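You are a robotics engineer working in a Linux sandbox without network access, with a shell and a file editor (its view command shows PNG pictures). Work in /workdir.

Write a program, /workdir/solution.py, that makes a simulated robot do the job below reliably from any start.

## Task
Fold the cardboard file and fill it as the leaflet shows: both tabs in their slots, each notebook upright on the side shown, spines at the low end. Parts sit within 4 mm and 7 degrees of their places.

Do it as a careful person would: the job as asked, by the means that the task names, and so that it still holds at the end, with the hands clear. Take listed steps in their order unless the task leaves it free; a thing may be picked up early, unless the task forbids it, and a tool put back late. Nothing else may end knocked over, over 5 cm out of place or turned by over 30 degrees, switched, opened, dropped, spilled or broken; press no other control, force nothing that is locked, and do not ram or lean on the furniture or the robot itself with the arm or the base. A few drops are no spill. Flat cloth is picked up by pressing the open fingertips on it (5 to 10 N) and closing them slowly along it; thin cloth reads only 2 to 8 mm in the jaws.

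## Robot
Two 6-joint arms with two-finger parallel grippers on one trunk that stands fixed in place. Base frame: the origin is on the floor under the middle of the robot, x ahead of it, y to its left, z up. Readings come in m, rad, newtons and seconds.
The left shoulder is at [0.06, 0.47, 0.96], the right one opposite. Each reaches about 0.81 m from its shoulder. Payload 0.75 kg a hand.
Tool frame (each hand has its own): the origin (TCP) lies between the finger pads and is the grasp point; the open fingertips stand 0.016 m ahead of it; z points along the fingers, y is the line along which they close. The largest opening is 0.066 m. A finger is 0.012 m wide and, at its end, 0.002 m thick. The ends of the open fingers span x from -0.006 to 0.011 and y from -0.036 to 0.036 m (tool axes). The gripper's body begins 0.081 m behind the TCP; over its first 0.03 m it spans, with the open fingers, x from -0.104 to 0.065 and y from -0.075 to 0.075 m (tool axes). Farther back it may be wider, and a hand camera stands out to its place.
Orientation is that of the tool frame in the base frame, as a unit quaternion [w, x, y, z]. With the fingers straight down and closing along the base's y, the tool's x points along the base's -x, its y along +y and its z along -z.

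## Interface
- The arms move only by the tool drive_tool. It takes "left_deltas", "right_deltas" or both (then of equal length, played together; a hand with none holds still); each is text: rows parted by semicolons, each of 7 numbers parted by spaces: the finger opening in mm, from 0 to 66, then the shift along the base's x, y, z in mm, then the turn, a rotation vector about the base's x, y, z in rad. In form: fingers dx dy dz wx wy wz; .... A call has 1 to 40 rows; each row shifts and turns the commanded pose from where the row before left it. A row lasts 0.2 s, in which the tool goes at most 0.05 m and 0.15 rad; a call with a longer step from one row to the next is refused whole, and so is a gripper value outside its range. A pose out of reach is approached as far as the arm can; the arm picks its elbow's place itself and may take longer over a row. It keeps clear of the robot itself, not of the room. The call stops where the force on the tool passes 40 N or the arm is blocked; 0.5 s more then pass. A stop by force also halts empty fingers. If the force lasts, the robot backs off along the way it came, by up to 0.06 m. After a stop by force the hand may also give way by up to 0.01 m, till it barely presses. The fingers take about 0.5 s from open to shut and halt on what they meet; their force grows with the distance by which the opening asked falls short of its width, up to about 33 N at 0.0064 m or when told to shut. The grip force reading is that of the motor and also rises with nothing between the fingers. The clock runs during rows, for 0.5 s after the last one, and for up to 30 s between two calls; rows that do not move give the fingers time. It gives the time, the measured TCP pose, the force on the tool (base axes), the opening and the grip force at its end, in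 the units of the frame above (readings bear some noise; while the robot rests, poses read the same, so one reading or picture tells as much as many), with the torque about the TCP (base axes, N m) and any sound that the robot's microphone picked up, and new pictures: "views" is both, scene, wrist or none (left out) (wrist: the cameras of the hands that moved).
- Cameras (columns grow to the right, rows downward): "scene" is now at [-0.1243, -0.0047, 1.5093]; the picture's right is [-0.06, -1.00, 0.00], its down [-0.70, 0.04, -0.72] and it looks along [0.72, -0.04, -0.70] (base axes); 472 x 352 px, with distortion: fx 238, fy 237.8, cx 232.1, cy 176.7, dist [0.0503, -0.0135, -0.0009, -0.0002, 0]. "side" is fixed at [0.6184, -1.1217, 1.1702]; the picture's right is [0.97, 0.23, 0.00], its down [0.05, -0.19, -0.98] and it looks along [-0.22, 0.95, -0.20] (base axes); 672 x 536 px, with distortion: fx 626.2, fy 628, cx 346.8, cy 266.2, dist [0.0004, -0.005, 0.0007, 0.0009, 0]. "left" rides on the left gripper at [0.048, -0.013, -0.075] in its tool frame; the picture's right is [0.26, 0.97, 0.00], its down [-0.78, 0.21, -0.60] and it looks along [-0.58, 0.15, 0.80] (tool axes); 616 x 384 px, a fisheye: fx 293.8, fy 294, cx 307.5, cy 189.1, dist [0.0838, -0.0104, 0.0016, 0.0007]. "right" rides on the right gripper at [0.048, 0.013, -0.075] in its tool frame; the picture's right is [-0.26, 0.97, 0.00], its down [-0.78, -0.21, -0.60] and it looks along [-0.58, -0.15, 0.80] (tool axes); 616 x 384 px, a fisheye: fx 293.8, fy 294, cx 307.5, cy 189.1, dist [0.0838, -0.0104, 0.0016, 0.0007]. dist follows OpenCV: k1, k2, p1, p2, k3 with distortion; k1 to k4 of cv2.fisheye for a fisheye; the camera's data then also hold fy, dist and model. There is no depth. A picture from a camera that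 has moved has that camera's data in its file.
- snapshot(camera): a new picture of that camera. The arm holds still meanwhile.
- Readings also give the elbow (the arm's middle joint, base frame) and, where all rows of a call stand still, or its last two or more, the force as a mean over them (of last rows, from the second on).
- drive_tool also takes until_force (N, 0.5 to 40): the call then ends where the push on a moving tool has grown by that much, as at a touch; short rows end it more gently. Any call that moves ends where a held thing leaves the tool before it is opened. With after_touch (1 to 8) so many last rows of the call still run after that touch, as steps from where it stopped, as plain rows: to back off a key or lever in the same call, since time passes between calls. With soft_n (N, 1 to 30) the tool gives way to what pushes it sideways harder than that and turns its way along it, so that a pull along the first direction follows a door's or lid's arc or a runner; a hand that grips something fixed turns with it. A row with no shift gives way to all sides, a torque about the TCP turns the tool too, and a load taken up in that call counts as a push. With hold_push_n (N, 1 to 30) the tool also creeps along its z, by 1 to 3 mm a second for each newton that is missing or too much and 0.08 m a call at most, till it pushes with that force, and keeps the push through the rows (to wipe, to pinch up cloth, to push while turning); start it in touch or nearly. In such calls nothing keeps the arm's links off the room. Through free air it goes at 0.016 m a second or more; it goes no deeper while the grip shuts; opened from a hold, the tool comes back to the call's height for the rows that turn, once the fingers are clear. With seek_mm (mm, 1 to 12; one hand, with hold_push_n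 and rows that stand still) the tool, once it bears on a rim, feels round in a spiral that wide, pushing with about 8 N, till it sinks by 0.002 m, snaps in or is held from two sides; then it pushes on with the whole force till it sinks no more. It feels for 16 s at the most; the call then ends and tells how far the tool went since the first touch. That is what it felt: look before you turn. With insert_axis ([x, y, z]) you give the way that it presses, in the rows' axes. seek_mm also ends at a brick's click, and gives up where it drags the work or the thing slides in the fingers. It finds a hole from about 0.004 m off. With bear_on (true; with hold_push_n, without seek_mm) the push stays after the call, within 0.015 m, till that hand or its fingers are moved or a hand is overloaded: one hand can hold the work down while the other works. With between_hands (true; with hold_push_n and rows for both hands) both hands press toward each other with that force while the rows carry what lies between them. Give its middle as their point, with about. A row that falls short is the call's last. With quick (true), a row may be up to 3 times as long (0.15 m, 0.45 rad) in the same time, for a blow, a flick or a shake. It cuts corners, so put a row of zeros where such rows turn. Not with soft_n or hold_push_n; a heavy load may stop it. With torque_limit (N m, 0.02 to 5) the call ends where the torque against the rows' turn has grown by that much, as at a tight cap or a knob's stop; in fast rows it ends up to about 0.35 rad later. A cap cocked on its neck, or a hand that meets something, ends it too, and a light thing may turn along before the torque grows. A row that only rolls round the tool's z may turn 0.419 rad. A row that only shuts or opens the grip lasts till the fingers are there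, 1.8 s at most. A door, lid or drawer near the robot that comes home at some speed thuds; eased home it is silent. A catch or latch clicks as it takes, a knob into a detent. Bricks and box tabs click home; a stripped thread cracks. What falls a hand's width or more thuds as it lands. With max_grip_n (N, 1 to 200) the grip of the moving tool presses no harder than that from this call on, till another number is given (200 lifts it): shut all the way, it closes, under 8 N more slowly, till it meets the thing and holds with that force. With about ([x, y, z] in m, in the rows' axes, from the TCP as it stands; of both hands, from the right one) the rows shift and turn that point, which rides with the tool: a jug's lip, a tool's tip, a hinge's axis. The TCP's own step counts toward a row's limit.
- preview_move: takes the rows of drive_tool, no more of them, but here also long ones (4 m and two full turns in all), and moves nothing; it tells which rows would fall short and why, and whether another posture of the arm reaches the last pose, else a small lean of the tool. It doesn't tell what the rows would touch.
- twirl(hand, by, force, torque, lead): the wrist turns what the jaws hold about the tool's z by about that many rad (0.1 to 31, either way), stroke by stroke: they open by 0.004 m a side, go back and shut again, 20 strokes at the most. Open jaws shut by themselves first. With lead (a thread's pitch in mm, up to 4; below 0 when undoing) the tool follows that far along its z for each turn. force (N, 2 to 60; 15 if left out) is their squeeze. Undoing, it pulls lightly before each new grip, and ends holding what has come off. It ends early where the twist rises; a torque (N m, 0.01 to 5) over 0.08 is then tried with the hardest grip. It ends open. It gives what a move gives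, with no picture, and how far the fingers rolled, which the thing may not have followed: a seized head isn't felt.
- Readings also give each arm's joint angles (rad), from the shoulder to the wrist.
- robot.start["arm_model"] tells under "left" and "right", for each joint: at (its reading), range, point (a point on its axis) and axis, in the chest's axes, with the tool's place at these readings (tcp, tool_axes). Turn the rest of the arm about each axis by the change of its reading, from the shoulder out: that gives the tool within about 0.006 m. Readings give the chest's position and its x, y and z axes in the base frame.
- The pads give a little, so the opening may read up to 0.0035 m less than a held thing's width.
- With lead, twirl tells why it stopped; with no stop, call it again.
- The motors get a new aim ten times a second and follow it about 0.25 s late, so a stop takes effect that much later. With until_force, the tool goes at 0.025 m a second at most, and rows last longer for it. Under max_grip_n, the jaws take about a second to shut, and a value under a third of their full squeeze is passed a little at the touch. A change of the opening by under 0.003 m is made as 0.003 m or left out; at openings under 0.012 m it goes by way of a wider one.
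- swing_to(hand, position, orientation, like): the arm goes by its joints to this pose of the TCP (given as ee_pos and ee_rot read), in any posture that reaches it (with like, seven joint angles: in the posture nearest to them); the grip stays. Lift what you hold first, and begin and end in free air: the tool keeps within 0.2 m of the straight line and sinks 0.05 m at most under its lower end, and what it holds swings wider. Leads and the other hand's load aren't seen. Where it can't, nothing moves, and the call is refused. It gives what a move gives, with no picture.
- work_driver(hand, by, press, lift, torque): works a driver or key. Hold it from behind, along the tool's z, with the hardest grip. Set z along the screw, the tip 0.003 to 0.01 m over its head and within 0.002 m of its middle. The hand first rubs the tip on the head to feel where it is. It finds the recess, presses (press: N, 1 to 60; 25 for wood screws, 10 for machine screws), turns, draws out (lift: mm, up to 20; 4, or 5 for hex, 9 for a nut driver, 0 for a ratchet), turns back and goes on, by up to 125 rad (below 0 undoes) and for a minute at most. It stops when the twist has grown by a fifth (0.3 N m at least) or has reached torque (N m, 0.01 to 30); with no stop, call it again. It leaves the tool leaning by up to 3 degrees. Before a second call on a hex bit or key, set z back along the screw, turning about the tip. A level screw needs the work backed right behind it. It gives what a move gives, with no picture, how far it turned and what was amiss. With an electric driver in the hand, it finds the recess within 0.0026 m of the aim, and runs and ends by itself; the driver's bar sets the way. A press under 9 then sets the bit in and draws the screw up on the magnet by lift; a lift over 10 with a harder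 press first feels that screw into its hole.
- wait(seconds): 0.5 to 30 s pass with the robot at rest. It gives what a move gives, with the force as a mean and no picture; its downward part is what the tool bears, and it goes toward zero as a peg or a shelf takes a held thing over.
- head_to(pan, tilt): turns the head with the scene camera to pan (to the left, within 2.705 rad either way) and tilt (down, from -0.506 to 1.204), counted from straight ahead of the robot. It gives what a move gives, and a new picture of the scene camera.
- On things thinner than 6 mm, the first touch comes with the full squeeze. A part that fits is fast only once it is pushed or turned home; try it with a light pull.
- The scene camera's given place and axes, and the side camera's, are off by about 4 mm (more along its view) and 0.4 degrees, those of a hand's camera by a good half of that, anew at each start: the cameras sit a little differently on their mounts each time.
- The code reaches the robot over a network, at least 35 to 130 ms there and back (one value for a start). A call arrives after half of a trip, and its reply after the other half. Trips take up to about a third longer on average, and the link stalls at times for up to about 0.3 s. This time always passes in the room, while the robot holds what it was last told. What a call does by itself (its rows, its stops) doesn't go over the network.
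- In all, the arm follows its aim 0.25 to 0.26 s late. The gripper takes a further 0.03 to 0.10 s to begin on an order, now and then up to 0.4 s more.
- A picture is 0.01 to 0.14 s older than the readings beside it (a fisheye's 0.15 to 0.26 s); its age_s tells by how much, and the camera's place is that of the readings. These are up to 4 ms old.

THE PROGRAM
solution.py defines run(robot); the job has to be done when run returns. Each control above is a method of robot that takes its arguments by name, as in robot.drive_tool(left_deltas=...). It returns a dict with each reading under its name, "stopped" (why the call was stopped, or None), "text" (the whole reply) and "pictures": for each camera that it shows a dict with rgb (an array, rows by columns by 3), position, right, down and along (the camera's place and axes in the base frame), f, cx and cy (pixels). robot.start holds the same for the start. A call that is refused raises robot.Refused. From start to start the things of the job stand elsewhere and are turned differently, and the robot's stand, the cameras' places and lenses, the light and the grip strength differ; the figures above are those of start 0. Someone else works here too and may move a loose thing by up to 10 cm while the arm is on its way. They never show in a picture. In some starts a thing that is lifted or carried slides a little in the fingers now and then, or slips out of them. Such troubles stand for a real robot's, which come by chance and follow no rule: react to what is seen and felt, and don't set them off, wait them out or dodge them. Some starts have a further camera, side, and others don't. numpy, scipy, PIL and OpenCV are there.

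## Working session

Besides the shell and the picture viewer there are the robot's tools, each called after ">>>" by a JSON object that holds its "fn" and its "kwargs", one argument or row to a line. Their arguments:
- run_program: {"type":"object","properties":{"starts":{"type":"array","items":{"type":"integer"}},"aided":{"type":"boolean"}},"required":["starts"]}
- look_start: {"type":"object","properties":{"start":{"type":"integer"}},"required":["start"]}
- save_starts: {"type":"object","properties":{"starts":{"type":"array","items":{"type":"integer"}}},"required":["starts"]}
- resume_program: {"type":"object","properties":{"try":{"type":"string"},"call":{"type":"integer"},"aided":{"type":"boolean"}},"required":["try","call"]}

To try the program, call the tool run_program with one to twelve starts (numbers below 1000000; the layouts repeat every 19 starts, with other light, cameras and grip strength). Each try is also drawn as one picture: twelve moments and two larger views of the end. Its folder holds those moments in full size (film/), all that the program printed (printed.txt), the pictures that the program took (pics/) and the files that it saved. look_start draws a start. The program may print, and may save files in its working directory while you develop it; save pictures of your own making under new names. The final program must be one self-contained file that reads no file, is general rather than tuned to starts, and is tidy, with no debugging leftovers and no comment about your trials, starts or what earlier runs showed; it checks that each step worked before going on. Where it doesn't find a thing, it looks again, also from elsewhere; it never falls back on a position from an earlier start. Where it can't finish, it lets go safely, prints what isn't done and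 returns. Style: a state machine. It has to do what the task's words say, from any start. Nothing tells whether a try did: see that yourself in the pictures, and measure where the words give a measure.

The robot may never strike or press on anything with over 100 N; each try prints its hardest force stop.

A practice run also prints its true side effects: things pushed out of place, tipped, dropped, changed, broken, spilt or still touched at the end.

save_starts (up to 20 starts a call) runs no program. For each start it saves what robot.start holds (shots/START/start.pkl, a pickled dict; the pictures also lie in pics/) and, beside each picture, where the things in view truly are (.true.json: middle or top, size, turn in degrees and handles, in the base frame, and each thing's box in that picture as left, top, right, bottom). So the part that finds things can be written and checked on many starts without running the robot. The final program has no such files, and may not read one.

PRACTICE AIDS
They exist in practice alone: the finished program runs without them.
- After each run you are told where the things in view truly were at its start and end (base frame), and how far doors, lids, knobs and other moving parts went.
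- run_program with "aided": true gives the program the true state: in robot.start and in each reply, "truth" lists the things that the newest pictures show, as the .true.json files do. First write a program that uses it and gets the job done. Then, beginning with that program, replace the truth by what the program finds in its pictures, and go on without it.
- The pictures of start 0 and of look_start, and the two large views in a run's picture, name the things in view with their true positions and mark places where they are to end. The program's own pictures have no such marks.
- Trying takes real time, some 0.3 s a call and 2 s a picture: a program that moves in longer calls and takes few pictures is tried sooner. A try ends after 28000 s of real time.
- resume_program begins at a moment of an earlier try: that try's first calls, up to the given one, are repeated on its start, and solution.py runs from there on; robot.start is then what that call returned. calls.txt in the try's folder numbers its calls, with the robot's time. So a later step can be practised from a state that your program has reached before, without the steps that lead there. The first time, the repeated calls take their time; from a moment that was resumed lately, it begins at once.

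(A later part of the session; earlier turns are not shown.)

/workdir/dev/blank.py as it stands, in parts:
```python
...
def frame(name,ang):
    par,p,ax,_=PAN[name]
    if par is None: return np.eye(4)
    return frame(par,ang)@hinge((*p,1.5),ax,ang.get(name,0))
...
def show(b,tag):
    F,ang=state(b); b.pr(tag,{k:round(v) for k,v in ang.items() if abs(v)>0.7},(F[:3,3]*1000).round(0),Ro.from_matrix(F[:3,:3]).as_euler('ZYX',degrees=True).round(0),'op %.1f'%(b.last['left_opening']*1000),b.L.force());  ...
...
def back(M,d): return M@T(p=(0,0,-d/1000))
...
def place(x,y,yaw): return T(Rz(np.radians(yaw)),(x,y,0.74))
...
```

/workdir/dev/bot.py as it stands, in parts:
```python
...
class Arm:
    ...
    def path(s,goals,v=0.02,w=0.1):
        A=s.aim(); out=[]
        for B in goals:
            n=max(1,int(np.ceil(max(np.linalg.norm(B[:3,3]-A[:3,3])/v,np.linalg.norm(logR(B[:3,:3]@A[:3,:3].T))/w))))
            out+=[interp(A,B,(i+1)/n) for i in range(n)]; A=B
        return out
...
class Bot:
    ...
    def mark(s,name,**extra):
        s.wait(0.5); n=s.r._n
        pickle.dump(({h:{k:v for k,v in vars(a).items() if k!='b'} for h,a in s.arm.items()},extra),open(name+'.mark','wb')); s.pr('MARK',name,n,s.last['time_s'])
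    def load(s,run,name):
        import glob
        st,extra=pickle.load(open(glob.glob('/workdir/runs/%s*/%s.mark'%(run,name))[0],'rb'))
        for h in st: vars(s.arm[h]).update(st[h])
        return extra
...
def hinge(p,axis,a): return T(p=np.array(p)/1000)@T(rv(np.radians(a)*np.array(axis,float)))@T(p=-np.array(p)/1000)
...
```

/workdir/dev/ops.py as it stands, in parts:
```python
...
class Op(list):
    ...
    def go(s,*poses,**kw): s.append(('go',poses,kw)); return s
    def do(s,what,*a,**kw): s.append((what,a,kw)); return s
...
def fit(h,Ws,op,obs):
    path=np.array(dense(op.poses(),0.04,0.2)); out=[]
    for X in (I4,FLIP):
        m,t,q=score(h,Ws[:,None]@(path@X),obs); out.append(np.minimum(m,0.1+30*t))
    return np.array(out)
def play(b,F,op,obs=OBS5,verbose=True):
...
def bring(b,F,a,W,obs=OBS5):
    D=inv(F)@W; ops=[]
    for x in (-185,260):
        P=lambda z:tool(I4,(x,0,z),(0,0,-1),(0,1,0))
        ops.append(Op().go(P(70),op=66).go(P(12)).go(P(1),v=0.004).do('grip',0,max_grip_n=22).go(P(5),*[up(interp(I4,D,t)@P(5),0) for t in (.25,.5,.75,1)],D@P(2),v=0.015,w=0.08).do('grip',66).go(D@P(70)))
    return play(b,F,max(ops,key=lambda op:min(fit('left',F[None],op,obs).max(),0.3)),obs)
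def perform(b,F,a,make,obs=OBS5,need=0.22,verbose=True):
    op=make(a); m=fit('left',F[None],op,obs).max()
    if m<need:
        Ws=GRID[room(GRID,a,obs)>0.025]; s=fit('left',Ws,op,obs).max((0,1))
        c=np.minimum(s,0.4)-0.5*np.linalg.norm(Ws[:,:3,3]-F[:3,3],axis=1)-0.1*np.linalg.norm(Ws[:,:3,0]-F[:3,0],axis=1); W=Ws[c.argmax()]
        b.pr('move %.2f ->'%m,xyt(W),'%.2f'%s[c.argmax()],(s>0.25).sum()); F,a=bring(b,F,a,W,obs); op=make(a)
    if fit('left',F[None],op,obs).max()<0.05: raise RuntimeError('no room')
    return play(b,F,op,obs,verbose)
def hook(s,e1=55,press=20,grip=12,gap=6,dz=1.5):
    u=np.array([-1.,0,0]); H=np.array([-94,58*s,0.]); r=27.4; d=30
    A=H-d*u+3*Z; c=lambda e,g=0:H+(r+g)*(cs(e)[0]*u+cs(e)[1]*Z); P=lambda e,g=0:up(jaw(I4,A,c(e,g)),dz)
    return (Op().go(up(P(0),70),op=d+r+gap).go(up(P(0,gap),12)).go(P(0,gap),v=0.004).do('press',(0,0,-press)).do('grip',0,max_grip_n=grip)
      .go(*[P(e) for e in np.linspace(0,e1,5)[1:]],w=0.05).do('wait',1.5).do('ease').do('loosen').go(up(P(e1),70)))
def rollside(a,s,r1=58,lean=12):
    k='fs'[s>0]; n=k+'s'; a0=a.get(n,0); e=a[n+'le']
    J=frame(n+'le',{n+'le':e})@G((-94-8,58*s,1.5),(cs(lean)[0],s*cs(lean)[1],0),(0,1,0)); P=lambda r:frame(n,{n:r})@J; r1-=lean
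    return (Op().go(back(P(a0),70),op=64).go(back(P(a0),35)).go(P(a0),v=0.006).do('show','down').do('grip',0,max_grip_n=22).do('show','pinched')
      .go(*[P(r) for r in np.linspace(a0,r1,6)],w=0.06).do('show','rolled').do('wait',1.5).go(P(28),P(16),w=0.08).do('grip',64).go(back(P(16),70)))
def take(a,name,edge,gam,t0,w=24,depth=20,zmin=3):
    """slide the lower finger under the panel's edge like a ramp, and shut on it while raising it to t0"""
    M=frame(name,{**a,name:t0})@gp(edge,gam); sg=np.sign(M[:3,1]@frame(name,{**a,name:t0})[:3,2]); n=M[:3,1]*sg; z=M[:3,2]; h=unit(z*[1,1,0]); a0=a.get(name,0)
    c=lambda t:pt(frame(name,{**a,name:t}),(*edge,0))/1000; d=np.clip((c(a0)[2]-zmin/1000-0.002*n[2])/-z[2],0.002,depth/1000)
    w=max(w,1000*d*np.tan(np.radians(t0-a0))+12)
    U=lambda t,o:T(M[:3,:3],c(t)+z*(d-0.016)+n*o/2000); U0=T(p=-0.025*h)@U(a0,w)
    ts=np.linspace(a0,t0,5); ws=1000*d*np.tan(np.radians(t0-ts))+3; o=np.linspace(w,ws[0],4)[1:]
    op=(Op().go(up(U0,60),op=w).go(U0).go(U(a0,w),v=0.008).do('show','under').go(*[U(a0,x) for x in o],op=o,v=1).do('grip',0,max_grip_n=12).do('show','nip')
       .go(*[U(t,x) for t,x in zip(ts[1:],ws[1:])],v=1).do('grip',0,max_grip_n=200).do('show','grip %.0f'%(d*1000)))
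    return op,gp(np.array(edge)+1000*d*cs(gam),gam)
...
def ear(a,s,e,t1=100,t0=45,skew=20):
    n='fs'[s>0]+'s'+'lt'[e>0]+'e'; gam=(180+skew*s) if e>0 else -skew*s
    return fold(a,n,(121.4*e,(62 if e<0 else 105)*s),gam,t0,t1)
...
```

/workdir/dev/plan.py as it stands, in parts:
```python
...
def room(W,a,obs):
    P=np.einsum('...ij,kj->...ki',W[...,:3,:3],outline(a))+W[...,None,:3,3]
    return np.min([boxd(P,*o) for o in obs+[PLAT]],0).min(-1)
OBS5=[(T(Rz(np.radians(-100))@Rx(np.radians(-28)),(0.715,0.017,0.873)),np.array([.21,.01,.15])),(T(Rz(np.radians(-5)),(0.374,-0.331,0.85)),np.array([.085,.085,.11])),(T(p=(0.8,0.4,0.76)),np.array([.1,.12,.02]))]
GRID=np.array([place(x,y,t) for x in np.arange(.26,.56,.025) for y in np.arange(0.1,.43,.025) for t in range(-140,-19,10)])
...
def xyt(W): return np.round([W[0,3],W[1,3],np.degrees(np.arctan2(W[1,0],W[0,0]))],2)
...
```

```bash
cd /workdir; sed -n 1,110p dev/plan.py; cat shots/5/pics/000_scene.true.json | head -c 5000
```

```text
from blank import *
def vik(h,M):
    """joints (2 branches, ..., 6), elbow, wrist, reach margin"""
    R=M[...,:3,:3]; wr=M[...,:3,3]-L6*R[...,2]; w=wr-SH[h]; d2=(w*w).sum(-1)
    b=np.arccos(np.clip((d2-L2*L2-L3*L3)/(2*L2*L3),-1,1)); a1=np.arctan2(w[...,1],w[...,0]); el=np.arctan2(np.hypot(w[...,0],w[...,1]),w[...,2])
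    e=el-np.arctan2(L3*np.sin(b),L2+L3*np.cos(b)); a2=e-A2; a3=b+A2; c1,s1,c,s=np.cos(a1),np.sin(a1),np.cos(a2+a3),np.sin(a2+a3)
    B=np.stack([np.stack([c1*c,s1*c,-s],-1),np.stack([-s1,c1,0*s],-1),np.stack([c1*s,s1*s,c],-1)],-2); W=B@R
    q=np.stack([np.stack([a1,a2,a3,np.arctan2(k*W[...,1,2],k*W[...,0,2]),k*np.arccos(np.clip(W[...,2,2],-1,1)),np.arctan2(k*W[...,2,1],-k*W[...,2,0])],-1) for k in (1,-1)])*SG[h]
    return q,SH[h]+L2*np.stack([c1*np.sin(e),s1*np.sin(e),np.cos(e)],-1),wr,b
BALL=np.array([(0,-.055,-.095,.026),(0,.055,-.095,.026),(0,0,-.095,.026),(-.08,0,-.1,.03),(.048,0,-.078,.022),(0,0,-.14,.04),(0,0,-.2,.045),(0,0,-.045,.028)])
def boxd(P,B,half):
    Q=abs((P-B[:3,3])@B[:3,:3])-half
    return np.linalg.norm(np.maximum(Q,0),axis=-1)+np.minimum(Q.max(-1),0)
PLAT=(T(p=(-0.1,0,0.7)),np.array([.275,.62,.13]))
def score(h,M,obs):
    """M (...,n,4,4) -> margin (2,...) in rad; 20 mm of room counts 0.3"""
    q,el,wr,b=vik(h,M)
    m=np.minimum(np.minimum(q-LO,HI-q).min(-1),np.minimum(abs(q[...,4]),b-0.25)).min(-1)
    m=np.where(abs(np.diff(q,axis=-2)).max((-1,-2))>1.0,-1,m)
    P=np.einsum('...ij,kj->...ki',M[...,:3,:3],BALL[:,:3])+M[...,None,:3,3]
    P=np.concatenate([P,np.stack([wr+(el-wr)*t for t in (.25,.5)],-2)],-2); r=np.r_[BALL[:,3],.04,.04]
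    d=np.min([boxd(P,*o) for o in obs+[PLAT]]+[np.hypot(*(P[...,:2]-SH[h][:2]).T).T-0.09+np.maximum(P[...,2]-1.0,0)],0)-r
    return np.minimum(m,15*d.min((-1,-2))),(P[...,2]-0.74-r)[...,:7].min((-1,-2)),q
def outline(a): return np.array([pt(frame(k,a),(*p,1.5)) for k,v in PAN.items() for p in v[3]])/1000
def room(W,a,obs):
    P=np.einsum('...ij,kj->...ki',W[...,:3,:3],outline(a))+W[...,None,:3,3]
    return np.min([boxd(P,*o) for o in obs+[PLAT]],0).min(-1)
OBS5=[(T(Rz(np.radians(-100))@Rx(np.radians(-28)),(0.715,0.017,0.873)),np.array([.21,.01,.15])),(T(Rz(np.radians(-5)),(0.374,-0.331,0.85)),np.array([.085,.085,.11])),(T(p=(0.8,0.4,0.76)),np.array([.1,.12,.02]))]
GRID=np.array([place(x,y,t) for x in np.arange(.26,.56,.025) for y in np.arange(0.1,.43,.025) for t in range(-140,-19,10)])
def best_place(goals,a,obs=OBS5,h='left',F=None):
    path=np.array(dense(goals,0.04,0.2)); Ws=GRID[room(GRID,a,obs)>0.025]
    s=np.array([score(h,Ws[:,None]@(path@X),obs)[0] for X in (np.eye(4),FLIP)]).max((0,1)); c=np.minimum(s,0.45)
    if F is not None: c=c-0.5*np.linalg.norm(Ws[:,:3,3]-F[:3,3],axis=1)-0.1*np.linalg.norm(Ws[:,:3,0]-F[:3,0],axis=1)
    k=c.argmax(); return Ws[k],s[k],(s>0.25).sum()
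def begin(b,A,goals,obs=OBS5):
    path=np.array(dense(goals,0.04,0.2)); r=[score(A.h,path@X,obs) for X in (np.eye(4),FLIP)]; s=np.array([x[0] for x in r])
    f,k=np.unravel_index(s.argmax(),s.shape); b.pr('margin %.2f table %.0f'%(s.max(),r[f][1]*1000),f,k); X=FLIP if f else np.eye(4)
    A.swing(goals[0]@X,r[f][2][k,0]); return X
def xyt(W): return np.round([W[0,3],W[1,3],np.degrees(np.arctan2(W[1,0],W[0,0]))],2)
def grasp_path(name,a,q,gam,t0,t1,edge=None):
    """face grip: q flat tip point, gam flat azimuth of the tool"""
    g=G((*q,1.5),(np.cos(np.radians(gam)),np.sin(np.radians(gam)),0)); P=lambda t:frame(name,{**a,name:t})@g
    return [up(back(P(t0),40),60),back(P(t0),40)]+[P(t) for t in np.linspace(t0,t1,5)]
if __name__=='__main__':
    a=dict(fs=17,ss=17)
    for n,q,gs,t1 in (('ssle',(-101,60),(-35,-20,0),130),('fsle',(-101,-60),(35,20,0),130),('sste',(101,110),(-145,-160,180),130),('fste',(101,-110),(145,160,180),130),('ss',(20,90),(-90,-70),100),('fs',(20,-90),(90,70),100)):
        for g in gs:
            t=time.time(); W,s,k=best_place(grasp_path(n,a,q,g,42,t1),a,F=place(.38,.24,-90)); print(n,g,xyt(W),round(s,2),k,round(time.time()-t,1))
def marg(h,goals,obs=OBS5):
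    path=np.array(dense(goals,0.04,0.2)); return max(score(h,path@X,obs)[0].max() for X in (np.eye(4),FLIP))
def foldop(b,name,F,a,q,gam,t0,t1,W=None,W2=None,rel=None,op=26,lift=True,hold=2):
    """q: flat tip point, gam: flat azimuth of the tool"""
    L=b.L; W=F if W is None else W; W2=W if W2 is None else W2; rel=0.62*t1 if rel is None else rel
    d=np.array([np.cos(np.radians(gam)),np.sin(np.radians(gam)),0]); g=G((*q,1.5),d)
    P=lambda F,t:F@frame(name,{**a,name:t})@g
    if lift:
        c=pt(F@frame(name,a),(*(np.array(q)-4*d[:2]),0))/1000; U=under(P(F,t0),c,op,max(4,c[2]*1000-750)); U0=T(p=-0.03*unit(U[:3,2]*[1,1,0]))@U; pre=[up(U0,70),U0,U]
    else: U=P(F,t0); pre=[back(U,60),back(U,30),U]
    X=begin(b,L,pre+[P(F,t0)]+[P(W,t) for t in np.linspace(t0,t1,5)]+[P(W,rel),P(W2,rel),back(P(W2,rel),60)]); g=g@X; U=U@X
    L.move(pre[1]@X,op=op); L.move(U,v=0.008)
    L.move(*[interp(U,P(F,t0),k) for k in (.25,.5,.75,1,1,1)],op=np.array([.77,.55,.3,0,0,0])*op,v=1); show(b,'grip')
    L.move(P(W,t0)); L.move(*[P(W,t) for t in np.linspace(t0,t1,10)]); show(b,'fold %d'%t1)
    b.wait(hold); L.move(*[P(W,t) for t in np.linspace(t1,rel,5)],P(W2,rel)); L.grip(24); L.move(back(L.aim(),60),up(back(L.aim(),60),40)); return show(b,'free '+name)

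def flatten(b,F,X0,half=28):
    L=b.L; P=lambda z:tool(F,(X0,0,z),(0,0,-1),(1,0,0)); X=begin(b,L,[P(80),P(0)])
    L.move(P(50)@X,op=2*half); L.move(P(3)@X,v=0.006); L.press((0,0,-10)); show(b,'pressed'); b.wait(2); L.press((0,0,0)); L.move(P(80)@X); return show(b,'flat')

def jaw(F,a,c):
    """tool with its fingertips at a and c (mm in F)"""
    a,c=np.array(a,float),np.array(c,float); y=unit(c-a); return tool(F,(a+c)/2,np.array([0,0,-1.])+y*y[2],y)
def hook(b,F,H,u,r,d,es,press=18,grip=12,gap=5,zb=0.3):
    """H hinge point (xy), u outward direction, r flap length, d finger A inside the hinge"""
    L=b.L; u=np.r_[unit(u),0]; H=np.r_[H,0.]; Z=np.array([0,0,1.])
    a=H-d*u+3*Z; c=lambda e,g=0:H+(r+g)*(np.cos(np.radians(e))*u+np.sin(np.radians(e))*Z)+zb*Z
    P0=jaw(F,a,c(0,gap)); X=begin(b,L,[up(P0,60),P0]+[jaw(F,a,c(e)) for e in es])
    L.move(up(P0,15)@X,op=d+r+gap); z=touch(b,L,lambda z:up(P0,z-1.5)@X,9,F); dz=z-1.5; b.pr('dz',dz)
    L.move(up(P0,dz)@X); L.press((0,0,-press)); L.grip(0,max_grip_n=grip); w=b.last['left_opening']*1000; show(b,'hooked')
    for e in es:
        L.move(up(jaw(F,a,c(e)),dz)@X,w=0.04); show(b,'e %d'%e); b.pr('   chord %.1f'%np.linalg.norm(c(e)-a),b.last['left_grasp_force'],L.err())
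        if b.last['left_grasp_force']<3: break
    b.wait(2); L.load[:]=0; L.move(up(L.aim(),3),op=min(66,b.last['left_opening']*1000+30)); L.move(up(L.aim(),70)); return show(b,'free')

def hook(b,F,H,u,r,d,es,press=24,sq=4,gap=5,zb=0.0,verbose=True):
    L=b.L; u=np.r_[unit(u),0]; H=np.r_[H,0.]; Z=np.array([0,0,1.])
    a=H-d*u+3*Z; c=lambda e,g=0:H+(r+g)*(np.cos(np.radians(e))*u+np.sin(np.radians(e))*Z)+zb*Z
    P0=jaw(F,a,c(0,gap)); X=begin(b,L,[up(P0,60),P0]+[jaw(F,a,c(e)) for e in es])
    L.move(up(P0,15)@X,op=d+r+gap); z=touch(b,L,lambda z:up(P0,z-1.5)@X,9,F); dz=z-1.5
    L.move(up(P0,dz)@X); L.press((0,0,-press)); L.grip(d+r-sq,max_grip_n=200); w=b.last['left_opening']*1000; show(b,'hooked')
    for e in es:
        L.move(up(jaw(F,a,c(e)),dz)@X,w=0.04,op=np.linalg.norm(c(e)-a)-sq)
        if verbose: show(b,'e %d'%e); b.pr('   chord %.1f'%np.linalg.norm(c(e)-a),b.last['left_grasp_force'],L.err())
    b.wait(2); L.load[:]=0; L.move(up(L.aim(),3),op=66); L.move(up(L.aim(),70)); return show(b,'free')

def hook(b,F,H,u,r,d,e1,press=24,grip=14,gap=5,zb=0.0,w=0.05):
    L=b.L; u=np.r_[unit(u),0]; H=np.r_[H,0.]; Z=np.array([0,0,1.])
    a=H-d*u+3*Z; c=lambda e,g=0:H+(r+g)*(np.cos(np.radians(e))*u+np.sin(np.radians(e))*Z)+zb*Z
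    es=np.linspace(0,e1,6); P0=jaw(F,a,c(0,gap)); X=begin(b,L,[up(P0,60),P0]+[jaw(F,a,c(e)) for e in es])
    op=d+r+gap; L.move(up(P0,15)@X,op=op); L.move(up(P0,1)@X,v=0.004)
    still=lambda o,n:[[o,0,0,0,0,0,0]]*n
    rows=still(op,6)+still(0,1)+L.rows(L.path([up(jaw(F,a,c(e)),1)@X for e in es[1:]],0.02,w),0)+still(0,10)
    t=b.last['time_s']; b.play({'left':rows},hold_push_n=press,max_grip_n=grip); b.pr(len(rows),b.last['time_s']-t,b.last['left_grasp_force'],L.err()); show(b,'hooked')
    L.cmd=pose(b.last,'left'); L.goal=L.q()
    L.grip(66); L.move(up(L.aim(),70)); b.pr(L.err()); return show(b,'free')

def hook(b,F,H,u,r,d,es,press=24,grip=14,gap=5,zb=0.0,verbose=True):
    L=b.L; u=np.r_[unit(u),0]; H=np.r_[H,0.]; Z=np.array([0,0,1.])
    a=H-d*u+3*Z; c=lambda e,g=0:H+(r+g)*(np.cos(np.radians(e))*u+np.sin(np.radians(e))*Z)+zb*Z
    P0=jaw(F,a,c(0,gap)); X=begin(b,L,[up(P0,60),P0]+[jaw(F,a,c(e)) for e in es])
    L.move(up(P0,15)@X,op=d+r+gap); z=touch(b,L,lambda z:up(P0,z-1.5)@X,9,F); dz=z-1.5
{"time_s": 0.0, "things": [{"name": "cardboard file", "centre": [0.419, 0.108, 0.741], "size": [0.194, 0.063, 0.003], "yaw": -96.0, "tilt": 0, "foot_top_z": [0.74, 0.743], "box": [136, 174, 185, 196]}, {"name": "orange notebook", "centre": [0.377, -0.295, 0.842], "size": [0.15, 0.022, 0.185], "yaw": -5.0, "tilt": 0, "foot_top_z": [0.75, 0.935], "box": [249, 121, 270, 181]}, {"name": "green notebook", "centre": [0.371, -0.367, 0.855], "size": [0.155, 0.024, 0.21], "yaw": -5.0, "tilt": 0, "foot_top_z": [0.75, 0.96], "box": [266, 112, 291, 177]}, {"name": "cardboard file first side", "centre": [0.337, 0.104, 0.741], "moves": "turns", "axis": [0.1, 0.99, 0.0], "pivot": [0.388, 0.111, 0.741], "now": -0.0, "shut_open": [90.0, 0.0], "box": [136, 186, 188, 215]}, {"name": "cardboard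 file first side tall ear", "centre": [0.319, 0.01, 0.741], "handles": [[0.319, 0.004, 0.741]], "moves": "turns", "axis": [-0.99, 0.1, 0.0], "pivot": [0.317, 0.024, 0.741], "now": 0.0, "shut_open": [90.0, 0.0], "box": [185, 185, 194, 212]}, {"name": "cardboard file tall outer wall", "centre": [0.403, -0.049, 0.741], "moves": "turns", "axis": [-0.99, 0.1, 0.0], "pivot": [0.409, 0.011, 0.741], "now": 0.0, "shut_open": [90.0, 0.0], "box": [184, 169, 215, 186]}, {"name": "notebook rack", "centre": [0.374, -0.331, 0.775], "size": [0.124, 0.164, 0.07], "yaw": -95.0, "tilt": 0, "foot_top_z": [0.74, 0.81], "box": [245, 150, 284, 184]}, {"name": "cardboard file second side", "centre": [0.499, 0.088, 0.741], "moves": "turns", "axis": [-0.1, -0.99, 0.0], "pivot": [0.451, 0.105, 0.741], "now": -0.0, "shut_open": [90.0, 0.0], "box": [137, 153, 183, 182]}, {"name": "cardboard file first side low ear", "centre": [0.372, 0.22, 0.741], "handles": [[0.374, 0.226, 0.741]], "moves": "turns", "axis": [0.99, -0.1, 0.0], "pivot": [0.368, 0.207, 0.741], "now": 0.0, "shut_open": [90.0, 0.0], "box": [129, 196, 136, 208]}, {"name": "cardboard file second side tall ear", "centre": [0.498, -0.008, 0.741], "handles": [[0.496, -0.014, 0.741]], "moves": "turns", "axis": [-0.99, 0.1, 0.0], "pivot": [0.502, 0.005, 0.741], "now": 0.0, "shut_open": [90.0, 0.0], "box": [181, 153, 190, 174]}, {"name": "cardboard file tall wall top", "centre": [0.397, -0.113, 0.741], "moves": "turns", "axis": [-0.99, 0.1, 0.0], "pivot": [0.397, -0.109, 0.741], "now": -0.0, "shut_open": [90.0, 0.0]}, {"name": "cardboard file low outer wall", "centre": [0.432, 0.234, 0.741], "moves": "turns", "axis": [0.99, -0.1, 0.0], "pivot": [0.429, 0.205, 0.741], "now": 0.0, "shut_open": [90.0, 0.0], "box": [120, 182, 136, 198]}, {"name": "cardboard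 file tall inner wall", "centre": [0.391, -0.175, 0.741], "handles": [[0.385, -0.228, 0.741]], "moves": "turns", "axis": [-0.99, 0.1, 0.0], "pivot": [0.397, -0.116, 0.741], "now": -0.0, "shut_open": [90.0, 0.0], "box": [213, 165, 243, 180]}, {"name": "cardboard file second side low ear", "centre": [0.488, 0.209, 0.741], "handles": [[0.487, 0.215, 0.741]], "moves": "turns", "axis": [0.99, -0.1, 0.0], "pivot": [0.49, 0.195, 0.741], "now": 0.0, "shut_open": [90.0, 0.0], "box": [130, 171, 137, 182]}, {"name": "cardboard file low wall top", "centre": [0.435, 0.266, 0.741], "moves": "turns", "axis": [0.99, -0.1, 0.0], "pivot": [0.435, 0.262, 0.741], "now": -0.0, "shut_open": [90.0, 0.0], "box": [119, 185, 121, 198]}, {"name": "cardboard file low inner wall", "centre": [0.438, 0.297, 0.741], "handles": [[0.44, 0.318, 0.741]], "moves": "turns", "axis": [0.99, -0.1, 0.0], "pivot": [0.435, 0.269, 0.741], "now": -0.0, "shut_open": [90.0, 0.0], "box": [103, 185, 120, 200]}]}
```

View /workdir/start0/pics/000_side.png

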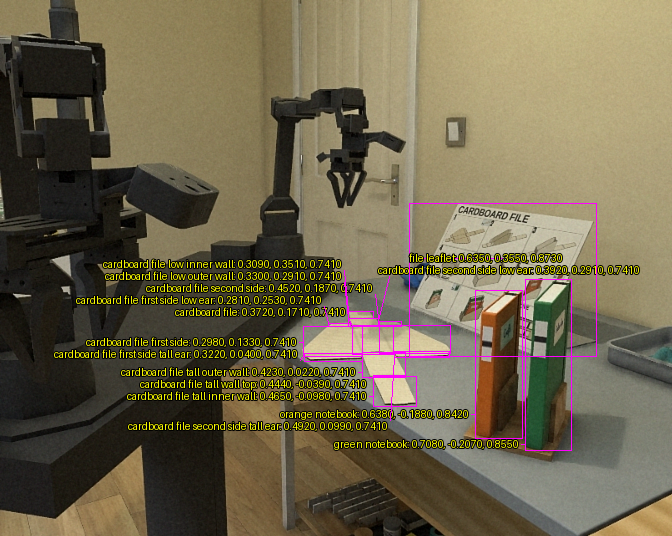

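```bash
cd /workdir; ls runs | tail -5; cat dev/show.py; cat dev/o; cat runs/045*/out.txt
```

```text
041_start5
042_start5
043_start5
044_start5
045_start5
import sys,glob,cv2,numpy as np,os
# show.py run cam[,cam] cols scale [x0 y0 x1 y1] [sel a:b]
run=sorted(glob.glob('/workdir/runs/*'))[-1] if sys.argv[1]=='.' else sorted(glob.glob('/workdir/runs/'+sys.argv[1]+'*'))[0]
fs=sorted(f for c in sys.argv[2].split(',') for f in glob.glob(run+'/pics/*_'+c+'.png')); cols=int(sys.argv[3]); sc=float(sys.argv[4]); rest=sys.argv[5:]
fs=[f for f in fs if not os.path.basename(f).startswith('000_')]
if rest and (':' in rest[-1] or ',' in rest[-1]):
    s=rest.pop()
    fs=eval('fs[%s]'%s) if ':' in s else [fs[int(i)] for i in s.split(',') if i]
ims=[]
for f in fs:
    im=cv2.imread(f)
    if 'left' in f or 'right' in f: im=im[::-1,::-1]
    elif rest: x0,y0,x1,y1=map(int,rest); im=im[y0:y1,x0:x1]
    im=cv2.resize(im,None,fx=sc,fy=sc,interpolation=cv2.INTER_CUBIC if sc>1 else cv2.INTER_AREA)
    cv2.putText(im,os.path.basename(f)[:-4],(3,14),0,0.5,(0,255,255),1); ims.append(im)
H=max(i.shape[0] for i in ims); W=max(i.shape[1] for i in ims)
ims=[cv2.copyMakeBorder(i,0,H-i.shape[0],0,W-i.shape[1],0) for i in ims]
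while len(ims)%cols: ims.append(ims[0]*0)
cv2.imwrite('/workdir/dev/a.png',np.vstack([np.hstack(ims[i:i+cols]) for i in range(0,len(ims),cols)]))
#!/bin/bash
d=$(ls -d /workdir/runs/* | tail -1); echo $d; cat $d/out.txt; tail -5 $d/printed.txt
begin {} [381. 287. 740.] [-89.   0.  -0.] op 65.6 [-0.2 -0.4 -4.5]
margin 0.43 0 0
done {'fsle': 29} [380. 286. 740.] [-90.  -0.  -0.] op 50.0 [-0.9  1.8 -4.1]
margin 0.46 1 0
  under {'fsle': 29} [380. 286. 740.] [-90.  -0.  -0.] op 23.1 [ 5.2  2.1 -4.6]
      tip [-101.2  -62.6   11.7] err [-0.5 -0.2 -0.6  0.1  0.3 -0.1]
  nip {'fsle': 28} [380. 286. 740.] [-90.  -0.  -0.] op 6.1 [-4.7 -3.7 11.3]
      tip [-106.4  -61.4    7.4] err [ 0.7 -0.9  0.5 -0.1 -0.  -0.2]
  grip 12 {'fsle': 47} [378. 287. 740.] [-89.   0.  -0.] op 1.7 [ 2.7  0.8 -4.8]
      tip [-101.2  -61.9   13.1] err [-2.4 -1.9  0.5 -0.3  0.5 -0.4]
  fold {'fsle': 135} [380. 287. 740.] [-90.  -0.   0.] op 1.7 [-3.3  5.2  4.1]
      tip [-81.  -62.2  13.3] err [ 0.5 -0.7  0.8  0.2  0.   0.1]
done {'fsle': 75} [379. 289. 740.] [-89.   0.   0.] op 19.7 [-0.9 -0.5 -4.5]
margin 0.36 0 0
  down {'fsle': 74} [379. 289. 740.] [-89.  -0.  -0.] op 62.6 [-0.6  6.3 22.8]
      tip [-97.4 -56.6  12.6] err [ 1.3  1.3  3.3  0.2 -0.3  0.3]
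  pinched {'fsle': 71} [380. 288. 740.] [-88.  -0.   0.] op 45.6 [-3.4  3.9 16.1]
      tip [-97.8 -56.4  11.2] err [-0.1 -0.3  2.2 -0.2 -0.2 -0.3]
  rolled {'fsle': 72, 'fs': 44} [383. 287. 741.] [-88.   0.  -0.] op 45.9 [-7.5  1.2  5.7]
      tip [-99.8 -43.8  27.8] err [1.1 0.5 2.5 0.  0.2 0.2]
done {'liw': 1, 'lwt': 1, 'low': 1, 'fsle': 70, 'fs': 17} [388. 294. 740.] [-95.  -0.   0.] op 63.9 [-1.1 -0.3 -3.9]
MARK rolled 46 77.1
margin 0.25 0 0
  under {'liw': 1, 'lwt': 1, 'fsle': 70, 'fs': 17} [398. 300. 740.] [-99.  -0.   0.] op 30.9 [ 1.9 -7.8 -4.4]
      tip [111.9 -97.5  16.6] err [ 0.6 -0.2 -0.9  0.  -0.1 -0.1]
  nip {'liw': 1, 'lwt': 1, 'fsle': 70, 'fs': 17, 'fste': 17} [396. 300. 746.] [-98.   0.  10.] op 8.8 [-1.   4.6  2.2]
      tip [114.1 -96.3  26.5] err [-0.2 -1.5 -0.2 -0.2  0.1  0.1]
  grip 20 {'liw': 1, 'lwt': 1, 'low': 1, 'fsle': 70, 'fs': 16, 'fste': 44, 'tiw': -1, 'twt': -1} [401. 295. 743.] [-100.   -0.    5.] op 2.0 [ 1.  -4.9 -3.4]
      tip [109.5 -94.2  33.2] err [ 0.2  3.2  1.2  1.   0.1 -0.2]
  fold {'liw': 1, 'lwt': 1, 'low': 1, 'fsle': 70, 'fs': 16, 'fste': 99} [391. 298. 744.] [-93.  -0.   7.] op 1.7 [ 4.1 -4.6 -3.5]
      tip [ 95.7 -93.8  36.3] err [ 0.  -0.3 -0.4  0.3  0.  -0.6]
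done {'liw': 1, 'lwt': 1, 'low': 1, 'fsle': 70, 'fs': 16, 'fste': 54} [400. 293. 740.] [-99.  -0.   0.] op 19.7 [ 0.2  1.3 -4.2]
MARK ears 65 101.8
```

```bash
cd /workdir; cat >> dev/ops.py <<'E'
E
python3 - <<'E'
import re
s=open('/workdir/dev/ops.py').read()
s=s.replace("1000*d*np.tan(np.radians(t0-a0))+12)","1000*d*np.tan(np.radians(t0-a0))+16)").replace("w=max(w,","w=min(64,max(w,").replace("+16)\n","+16))\n")
s=s.replace("if __name__","""def sideroll(a,s,x,gam,t1=112,r1=45,t0=62):
    n='fs'[s>0]+'s'; y=min(152.7,89.3+(x+94)*63.4/152.5); op,g=take(a,n,(x,y*s),gam,t0,depth=22)
    P=lambda t,r=0:hinge((0,-33*s,0),(s,0,0),r)@frame(n,{n:t})@g; rel=0.58*t1
    op.go(*[P(t) for t in np.linspace(t0,t1,6)]).do('show','fold')
    if r1: op.go(*[P(t1,r) for r in np.linspace(0,r1/2,3)]).do('show','half').go(*[P(t1,r) for r in np.linspace(r1/2,r1,3)]).do('show','roll').do('wait',1.5).go(*[P(t1,r) for r in np.linspace(r1,0,5)])
    return op.go(*[P(t) for t in np.linspace(t1,rel,5)]).do('grip',20).go(back(P(rel),47),up(back(P(rel),47),40))
if __name__""")
open('/workdir/dev/ops.py','w').write(s)
E
cat > dev/t1.py <<'E'
from ops import *
a=dict(fs=16,fsle=70,fste=54); Ws=GRID[room(GRID,a,OBS5)>0.025]
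for x in (0,70):
  for g in (-40,-20,0,20,40):
    for t0 in (62,72):
      op=sideroll(a,-1,x,90+g,t0=t0); s=fit('left',Ws,op,OBS5).max((0,1)); print(x,g,t0,(s>0.22).sum(),round(s.max(),2),xyt(Ws[s.argmax()]))
E
cd dev; time python3 t1.py
```

```text
0 -40 62 1 0.22 [  0.44   0.4  -30.  ]
0 -40 72 2 0.23 [  0.46   0.37 -40.  ]
0 -20 62 16 0.46 [  0.41   0.2  -30.  ]
0 -20 72 16 0.47 [  0.41   0.18 -30.  ]
0 0 62 9 0.38 [  0.44   0.32 -20.  ]
0 0 72 9 0.38 [  0.44   0.32 -20.  ]
0 20 62 1 0.23 [  0.44   0.32 -20.  ]
0 20 72 1 0.23 [  0.44   0.32 -20.  ]
0 40 62 0 0.08 [   0.46    0.42 -130.  ]
0 40 72 0 0.14 [   0.41    0.42 -120.  ]
70 -40 62 2 0.24 [  0.41   0.1  -40.  ]
70 -40 72 3 0.24 [  0.41   0.1  -40.  ]
70 -20 62 8 0.37 [  0.44   0.32 -20.  ]
70 -20 72 8 0.37 [  0.44   0.32 -20.  ]
70 0 62 0 0.2 [  0.44   0.32 -20.  ]
70 0 72 0 0.2 [  0.44   0.32 -20.  ]
70 20 62 0 -0.19 [  0.36   0.35 -50.  ]
70 20 72 0 -0.11 [  0.44   0.32 -20.  ]
70 40 62 0 0.03 [   0.51    0.42 -140.  ]
70 40 72 0 0.12 [   0.49    0.42 -140.  ]
real	0m11.087s
user	0m10.210s
sys	0m0.969s
```

```bash
cd /workdir/dev; cat > t1.py <<'E'
from ops import *
import plan
a=dict(fs=17,ss=17,fsle=72,ssle=72)
ops={}
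for s in (-1,1):
    ops['hook%d'%s]=hook(s,65); ops['earl%d'%s]=ear(dict(ssle=28,fsle=28),s,-1,135,48,0); ops['roll%d'%s]=rollside(dict(ssle=72,fsle=72),s); ops['eart%d'%s]=ear(a,s,1)
    for x,g in ((0,0),(0,-20),(0,20),(0,40),(0,-40)): ops['side%d %d %d'%(s,x,g)]=sideroll(a,s,x,-90*s+g,r1=0,t0=65)
    ops['sroll%d'%s]=sideroll(a,s,0,-90*s,t0=65)
xs=np.arange(.30,.53,.04); ys=np.arange(.12,.43,.075); ts=range(-130,-19,20)
print('x',xs,'y',ys,'yaw',list(ts))
for k,op in ops.items():
    Ws=np.array([place(x,y,t) for t in ts for y in ys for x in xs]); s=fit('left',Ws,op,[]).max((0,1)).reshape(len(ts),len(ys),len(xs))
    print('%-13s'%k,' | '.join(' '.join(''.join('#' if v>.22 else '+' if v>0.08 else '.' for v in row) for row in blk) for blk in s))
E
python3 t1.py
```

```text
x [0.3  0.34 0.38 0.42 0.46 0.5 ] y [0.12 0.2  0.27 0.35 0.42] yaw [-130, -110, -90, -70, -50, -30]
hook-1        ###### ###### ###### ###### ###### | ###### ###### ###### ###### ###### | .##### .##### .##### .##### .##### | .+#### .+#### .+#### .+#### .+#### | ..###+ ..#### ..#### ..#### ..#### | ..##+. ..#### ..#### ..#### ..####
earl-1        #####. #####+ #####+ ####+. ####+. | .##### .##### .##### .##### .##### | .###++ .##### .##### .##### .##### | ..+++. ..+##+ ..+### ..+### ..+### | ...... ...... ....+# ...+## ...### | ...... ...... ...... ...... .....+
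roll-1        +..... #+.... #++... ##+... ##+... | #+.... ##+... ###+.. ###+.. ###+.. | ###+.. ####+. ####+. ####+. ####+. | +####+ +####+ +##### .####+ .####+ | ..#### ..#### ..#### ..#### ..#### | ...### ..++## ..++## ..#### ..####
eart-1        ....+# ....+# ....+# ....+# ....+# | ...+.. ...+## ...+## ...+## ...+## | ...... ..+... ..###+ ..#### ..#### | ...... ...... +++... +###+. +##### | ...... ...... +..... ##+... ###+.. | ...... ...... ...... +..... ##+...
side-1 0 0    ..+... ...... ...+++ ..+### ..+### | ...+.. ...+++ ...+.. ...... ...+++ | ....+. ....#+ ....## ....++ ...... | ...+#. ...+## ...+## ...+## ...+## | ..+##+ ..+### ..+### ..+### ..+### | .++... .####+ .##### .##### .#####
side-1 0 -20  .+##.. .+###. .+#### .+#### .+#### | ...++. ...##+ ...### ...### ...### | ...++. ...... .....+ ...+## ...+## | ....## ....## .....+ ...... ...... | ...### ...### ...### ...### ...... | ..###+ ..#### ..#### ..#### ..####
side-1 0 20   ...+.. ...##+ ...### ...+++ ...... | ...... ....#. ....## ....## ....## | ...... ...++. ...+#+ ...+## ...+## | ...+.. ...#+. ...##+ ...### ...### | .+.... .+###. .+#### .+#### .+#### | ...... ##+... ####+. ###### ######
side-1 0 40   ...+.. ...##+ ...### ...### ....## | ...... ...++. ...+## ...+## ...+## | ...... ...+.. ...##. ...### ...### | ...... ..#... ..##+. ..###+ ..#### | ...... .+.... .###+. .####. .####+ | ...... ...... #++... ###++. #####+
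side-1 0 -40  .##+.. .###+. .####+ .####+ .##### | ..###. ..###+ ..#### ..#### ..#### | ...### ...### ...### ...### ...### | ...... ...+.. ...++# ...+## ...+## | ...... ...... ...... ...+++ ....++ | ...... ...... ..+... ..+... ..+#..
sroll-1       ...... ...... ...... ...... ...... | ...... ...... ...... ...... ...... | ...... ...... ...... ...... ...... | ...... ...... ...... ...... ...... | ..+... ..++.. ..++.. ..++.. ..+... | .++... .####. .####. .###+. .###+.
hook1         ###+.. #####. #####+ ###### ###### | ###+.. #####+ ###### ###### ###### | ####.. #####+ ###### ###### ###### | ####+. #####+ ###### ###### ###### | ####+. ###### ###### ###### ###### | .####+ .##### .##### .##### .#####
earl1         ##+... ##+... ##+... ##+... ##+... | #++... ###++. ####+. ####+. ###+.. | #++... ###+.. ####++ #####+ #####+ | #++... ###+.. ####+. #####+ ###### | ...... ..++.. .###+. .####+ .####+ | ...... ...... ...... ...##+ ...###
roll1         ####+. #####+ #####+ ###### ###### | ..#.## ###### ###### ###### ###### | ...... ...... .+#### .+#### .+#### | .....+ ...... ...... ...+.. ..+### | ...+## ...++# ...... ...... ...... | ...+## ...+## ...++# ....++ ......
eart1         ...... ...... ##++.. #####+ ###### | ...... ...... +..... ##++.. ####+. | ...... ...... ...... #+.... ##+... | ...... ...... ...... +..... #+.... | ...... ...... ...... +..... #+.... | ...... ...... ...... +..... #.....
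side1 0 0     ...... +..... +#.... ###+.. ####.. | ...... +..... ##.... ++#... ++#+.. | +..... #+.... ##+... ###+.. +##+.. | ##.... ###... ###+.. ###+.. ###+.. | ###+.. ####+. ####+. ####+. ####+. | #####+ ###### ###### ###### #####+
side1 0 -20   ...... +..... ##+... ###+.. +++++. | ...... +..... #+.... ###... ###+.. | ...... +..... #+.... ##+... ###+.. | +..... #+.... ##+... ###... ###+.. | #+.... ##+... ###+.. ###+.. ###+.. | ###+.. ####.. ####+. ####+. ####+.
side1 0 20    ...... +..... #+.... ##+... ###+.. | +..... ++.... ##+... ###... ###+.. | ##.... .++... .+++.. +##+.. ###+.. | ###+.. ####+. ...++. ...++. +++++. | #####+ ###### ###### ...### ...+++ | ###### ###### ###### ###### .+####
side1 0 40    ...... +..... #+.... ##+... ##+... | #+.... ##.... ##+... ##+... ##+... | ##+... ###+.. ###+.. ###+.. ###+.. | ...... #####+ #####+ +####+ +###+. | ...... +..... ###+.. .##### .##### | ...... #+.... ##.... +##... .+###.
side1 0 -40   ...... ...... +#+... ####+. #####+ | ...... ...... #+.... ##+... ###+.. | ...... ...... +..... ##+... ###... | ...... ...... ++.... #+.... ##+... | ...... +..... #+.... ##+... ##+... | ++.... #+.... ##+... ##+... ##+...
sroll1        ...... ...... ...... ...+.. ..##.. | ...... ...... ...... ...... ...... | ...... ...... ...... ...... ...... | ...... ..+... ..++.. ..++.. ..++.. | ..#+.. ..##+. ..##+. ..##+. ..##+. | ...... .#+++. .##### .##### .####+
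```

```bash
cd /workdir; python3 - <<'E'
s=open('/workdir/dev/ops.py').read()
i=s.index('def perform'); j=s.index('def hook')
s=s[:i]+'''def perform(b,F,a,make,obs=OBS5,need=0.2,verbose=True):
    """make(a) gives the variants of a step, the preferred first"""
    def best(F,a):
        ops=make(a); m=[min(fit('left',F[None],op,obs).max(),0.3)-0.01*i for i,op in enumerate(ops)]; k=int(np.argmax(m)); return ops[k],m[k]+0.01*k,k
    op,m,k=best(F,a)
    if m<need:
        Ws=GRID[room(GRID,a,obs)>0.025]; s=np.max([fit('left',Ws,op,obs).max((0,1)) for op in make(a)],0)
        c=np.minimum(s,0.4)-0.5*np.linalg.norm(Ws[:,:3,3]-F[:3,3],axis=1)-0.1*np.linalg.norm(Ws[:,:3,0]-F[:3,0],axis=1); W=Ws[c.argmax()]
        b.pr('move %.2f ->'%m,xyt(W),'%.2f'%s[c.argmax()],(s>0.25).sum()); F,a=bring(b,F,a,W,obs); op,m,k=best(F,a)
    if m<0.05: raise RuntimeError('no room')
    b.pr('variant',k); return play(b,F,op,obs,verbose)
'''+s[j:]
s=s.replace("G((-94-8,58*s,1.5)","G((-94-12,58*s,1.5)")
open('/workdir/dev/ops.py','w').write(s)
E
cat > solution.py <<'E'
import sys; sys.path.insert(0,'/workdir/dev')
from ops import *
def run(robot):
    b=Bot(robot,OFF5); L,R=b.L,b.R
    b.load('045','ears'); F,a=show(b,'begin'); s=1
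    F,a=perform(b,F,a,lambda a:[hook(s,65)]); F,a=perform(b,F,a,lambda a:[ear(a,s,-1,135,48,k) for k in (0,15,-15)],verbose=False)
    if a['ssle']<60: return
    F,a=perform(b,F,a,lambda a:[rollside(a,s)])
    b.mark('rolled')
    if a['ss']<12: return
    F,a=perform(b,F,a,lambda a:[ear(a,s,1,110,t0,k) for t0 in (45,55) for k in (20,0,-20,40)])
    b.mark('ears')
E
```

```text
(no output)
```

>>> {"fn": "resume_program", "kwargs": {
  "try": "045_start5",
  "call": 74,
  "aided": true
}}

```text
start 5: the program ran to its end; ended at 208 s after 69 calls; force stops 0; side effects: none; picture: runs/046_start5/film.png
truly, at the start (base frame, m): cardboard file middle [0.419, 0.108, 0.741], turned -96.0 degrees; orange notebook middle [0.377, -0.295, 0.842], turned -5.0 degrees; green notebook middle [0.371, -0.367, 0.855], turned -5.0 degrees; cardboard file first side middle [0.337, 0.104, 0.741], turned to -0.0 degrees (shut 90.0, open 0.0); cardboard file first side tall ear middle [0.319, 0.01, 0.741], turned to 0.0 degrees (shut 90.0, open 0.0); cardboard file tall outer wall middle [0.403, -0.049, 0.741], turned to 0.0 degrees (shut 90.0, open 0.0); notebook rack middle [0.374, -0.331, 0.775], turned -95.0 degrees; cardboard file second side middle [0.499, 0.088, 0.741], turned to -0.0 degrees (shut 90.0, open 0.0); cardboard file first side low ear middle [0.372, 0.22, 0.741], turned to 0.0 degrees (shut 90.0, open 0.0); cardboard file second side tall ear middle [0.498, -0.008, 0.741], turned to 0.0 degrees (shut 90.0, open 0.0); cardboard file tall wall top middle [0.397, -0.113, 0.741], turned to -0.0 degrees (shut 90.0, open 0.0); cardboard file low outer wall middle [0.432, 0.234, 0.741], turned to 0.0 degrees (shut 90.0, open 0.0);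 cardboard file tall inner wall middle [0.391, -0.175, 0.741], turned to -0.0 degrees (shut 90.0, open 0.0); cardboard file second side low ear middle [0.488, 0.209, 0.741], turned to 0.0 degrees (shut 90.0, open 0.0); cardboard file low wall top middle [0.435, 0.266, 0.741], turned to -0.0 degrees (shut 90.0, open 0.0); cardboard file low inner wall middle [0.438, 0.297, 0.741], turned to -0.0 degrees (shut 90.0, open 0.0)
truly, at the end (base frame, m): cardboard file middle [0.376, 0.322, 0.741], turned -106.0 degrees; orange notebook middle [0.377, -0.295, 0.842], turned -5.0 degrees; green notebook middle [0.371, -0.367, 0.855], turned -5.0 degrees; cardboard file second side tall ear middle [0.431, 0.201, 0.766], turned to 58.2 degrees (shut 90.0, open 0.0); cardboard file tall outer wall middle [0.333, 0.17, 0.742], turned to 0.0 degrees (shut 90.0, open 0.0); cardboard file second side middle [0.45, 0.289, 0.753], turned to 13.4 degrees (shut 90.0, open 0.0); cardboard file tall wall top middle [0.315, 0.108, 0.742], turned to -0.1 degrees (shut 90.0, open 0.0); cardboard file first side tall ear middle [0.267, 0.247, 0.768], turned to 53.4 degrees (shut 90.0, open 0.0); cardboard file tall inner wall middle [0.298, 0.048, 0.742], turned to -0.0 degrees (shut 90.0, open 0.0); cardboard file first side middle [0.296, 0.332, 0.755], turned to 15.8 degrees (shut 90.0, open 0.0); cardboard file second side low ear middle [0.455, 0.401, 0.76], turned to 72.9 degrees (shut 90.0, open 0.0); notebook rack middle [0.374, -0.331, 0.775], turned -95.0 degrees; cardboard file first side low ear middle [0.351, 0.433, 0.76], turned to 58.9 degrees (shut 90.0, open 0.0); cardboard file low outer wall middle [0.41, 0.443, 0.742], turned to 0.4 degrees (shut 90.0, open 0.0); cardboard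 file low wall top middle [0.419, 0.475, 0.742], turned to 0.4 degrees (shut 90.0, open 0.0); file leaflet middle [0.715, 0.017, 0.873], turned -100.0 degrees
truly, parts that move: cardboard file first side turns from 90 (shut) to 0 (open) degrees: -0 at the start, -0 to 44.2 on the way, 15.8 at the end; cardboard file first side tall ear turns from 90 (shut) to 0 (open) degrees: 0 at the start, 0 to 99.3 on the way, 53.4 at the end; cardboard file tall outer wall turns from 90 (shut) to 0 (open) degrees: 0 at the start, -1.9 to 0.7 on the way, 0 at the end; cardboard file second side turns from 90 (shut) to 0 (open) degrees: -0 at the start, -0.2 to 35.6 on the way, 13.4 at the end; cardboard file first side low ear turns from 90 (shut) to 0 (open) degrees: 0 at the start, 0 to 134.8 on the way, 58.9 at the end; cardboard file second side tall ear turns from 90 (shut) to 0 (open) degrees: 0 at the start, 0 to 106 on the way, 58.2 at the end; cardboard file tall wall top turns from 90 (shut) to 0 (open) degrees: -0 at the start, -0.8 to 0.4 on the way, -0.1 at the end; cardboard file low outer wall turns from 90 (shut) to 0 (open) degrees: 0 at the start, 0 to 3 on the way, 0.4 at the end
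```

```bash
cd /workdir; dev/o; grep wait $(ls -d runs/* | tail -1)/calls.txt | tail -4
```

```text
/workdir/runs/046_start5
begin {'fste': 54, 'fs': 16, 'fsle': 70, 'low': 1, 'lwt': 1, 'liw': 1} [400. 293. 740.] [-99.  -0.   0.] op 19.7 [ 0.   1.4 -3.5]
variant 0
margin 0.56 0 0
done {'fste': 53, 'fs': 16, 'fsle': 70, 'ssle': 27, 'lwt': 1, 'liw': 1} [398. 286. 740.] [-99.   0.   0.] op 44.9 [-0.9  1.  -2.7]
variant 0
margin 0.40 1 0
done {'fste': 53, 'fs': 16, 'fsle': 70, 'ssle': 74, 'lwt': 1, 'liw': 1} [395. 286. 740.] [-99.   0.   0.] op 19.7 [-0.3 -1.  -3.7]
variant 0
margin 0.30 0 1
  down {'fste': 53, 'fs': 16, 'fsle': 70, 'ssle': 74, 'lwt': 1, 'liw': 1} [395. 286. 740.] [-99.   0.  -0.] op 63.6 [-5.7  1.1  4.8]
      tip [-97.2  59.3  13.8] err [ 1.6 -0.4  0.9 -0.  -0.3 -0.2]
  pinched {'fste': 53, 'fs': 16, 'fsle': 70, 'ssle': 73, 'lwt': 1, 'liw': 1} [392. 284. 740.] [-98.   0.   0.] op 45.6 [-3.9  0.4  1.9]
      tip [-98.2  65.8  13. ] err [ 2.9 -0.9  0.3 -0.1 -0.6 -0.2]
  rolled {'fste': 53, 'fs': 12, 'ss': 35, 'fsle': 61, 'low': 3, 'ssle': 70, 'lwt': 1, 'liw': 1} [406. 282. 747.] [-94.  -0.  12.] op 44.5 [-2.2  3.1 22.3]
      tip [-97.5  48.   23.2] err [ 4.3  0.3 10.3 -1.4 -1.2  0.9]
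done {'fste': 53, 'fs': 16, 'ss': 16, 'fsle': 59, 'ssle': 73, 'lwt': 1, 'liw': 1} [395. 279. 740.] [-96.   0.   0.] op 64.3 [ 5.  -1.  -3.2]
MARK rolled 42 168.7
move 0.16 -> [   0.39    0.32 -110.  ] 0.41 187
margin 0.60 0 0
done {'fste': 53, 'fs': 16, 'ss': 16, 'fsle': 59, 'ssle': 73} [389. 324. 740.] [-109.    0.    0.] op 66.0 [-1.8 -1.1 -3.4]
variant 1
margin 0.28 0 0
  under {'fste': 53, 'fs': 16, 'ss': 16, 'fsle': 59, 'ssle': 73} [389. 324. 740.] [-109.   -0.    0.] op 36.0 [ 3.8 -9.5 -1.8]
      tip [ 99.1 103.1  20. ] err [-1.7 -4.3  1.8 -0.  -0.  -0.7]
  nip {'fste': 53, 'fs': 16, 'sste': 24, 'ss': 14, 'fsle': 59, 'ssle': 73} [387. 326. 743.] [-108.   -0.   -6.] op 11.9 [-0.8  1.4  2. ]
      tip [102.7 103.8  23.1] err [-0.5 -1.4  1.7  0.3  0.1  0. ]
  grip 20 {'fste': 53, 'tow': -1, 'fs': 16, 'sste': 44, 'ss': 14, 'fsle': 59, 'low': 1, 'ssle': 73} [372. 321. 745.] [-104.   -1.   -5.] op 2.0 [ 4.6 -7.  -3.4]
      tip [100.6 103.1  26.4] err [-1.6  1.1 -1.7  0.4  0.5 -0.3]
  fold {'fste': 53, 'tow': -2, 'fs': 16, 'sste': 106, 'ss': 14, 'fsle': 59, 'low': 2, 'ssle': 73} [391. 332. 748.] [-112.   -2.   -6.] op 1.7 [ 1.3 -0.3  1.8]
      tip [ 95.4 103.7  27. ] err [-1.2 -0.2  0.   0.3  0.1 -0.4]
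done {'fste': 53, 'fs': 16, 'sste': 58, 'ss': 13, 'fsle': 59, 'ssle': 73} [376. 322. 740.] [-106.   -0.   -0.] op 19.7 [-0.6  1.3 -4.2]
MARK ears 70 208.4
110 163.2 s wait
115 168.7 s wait
138 201.6 s wait
143 208.4 s wait
```

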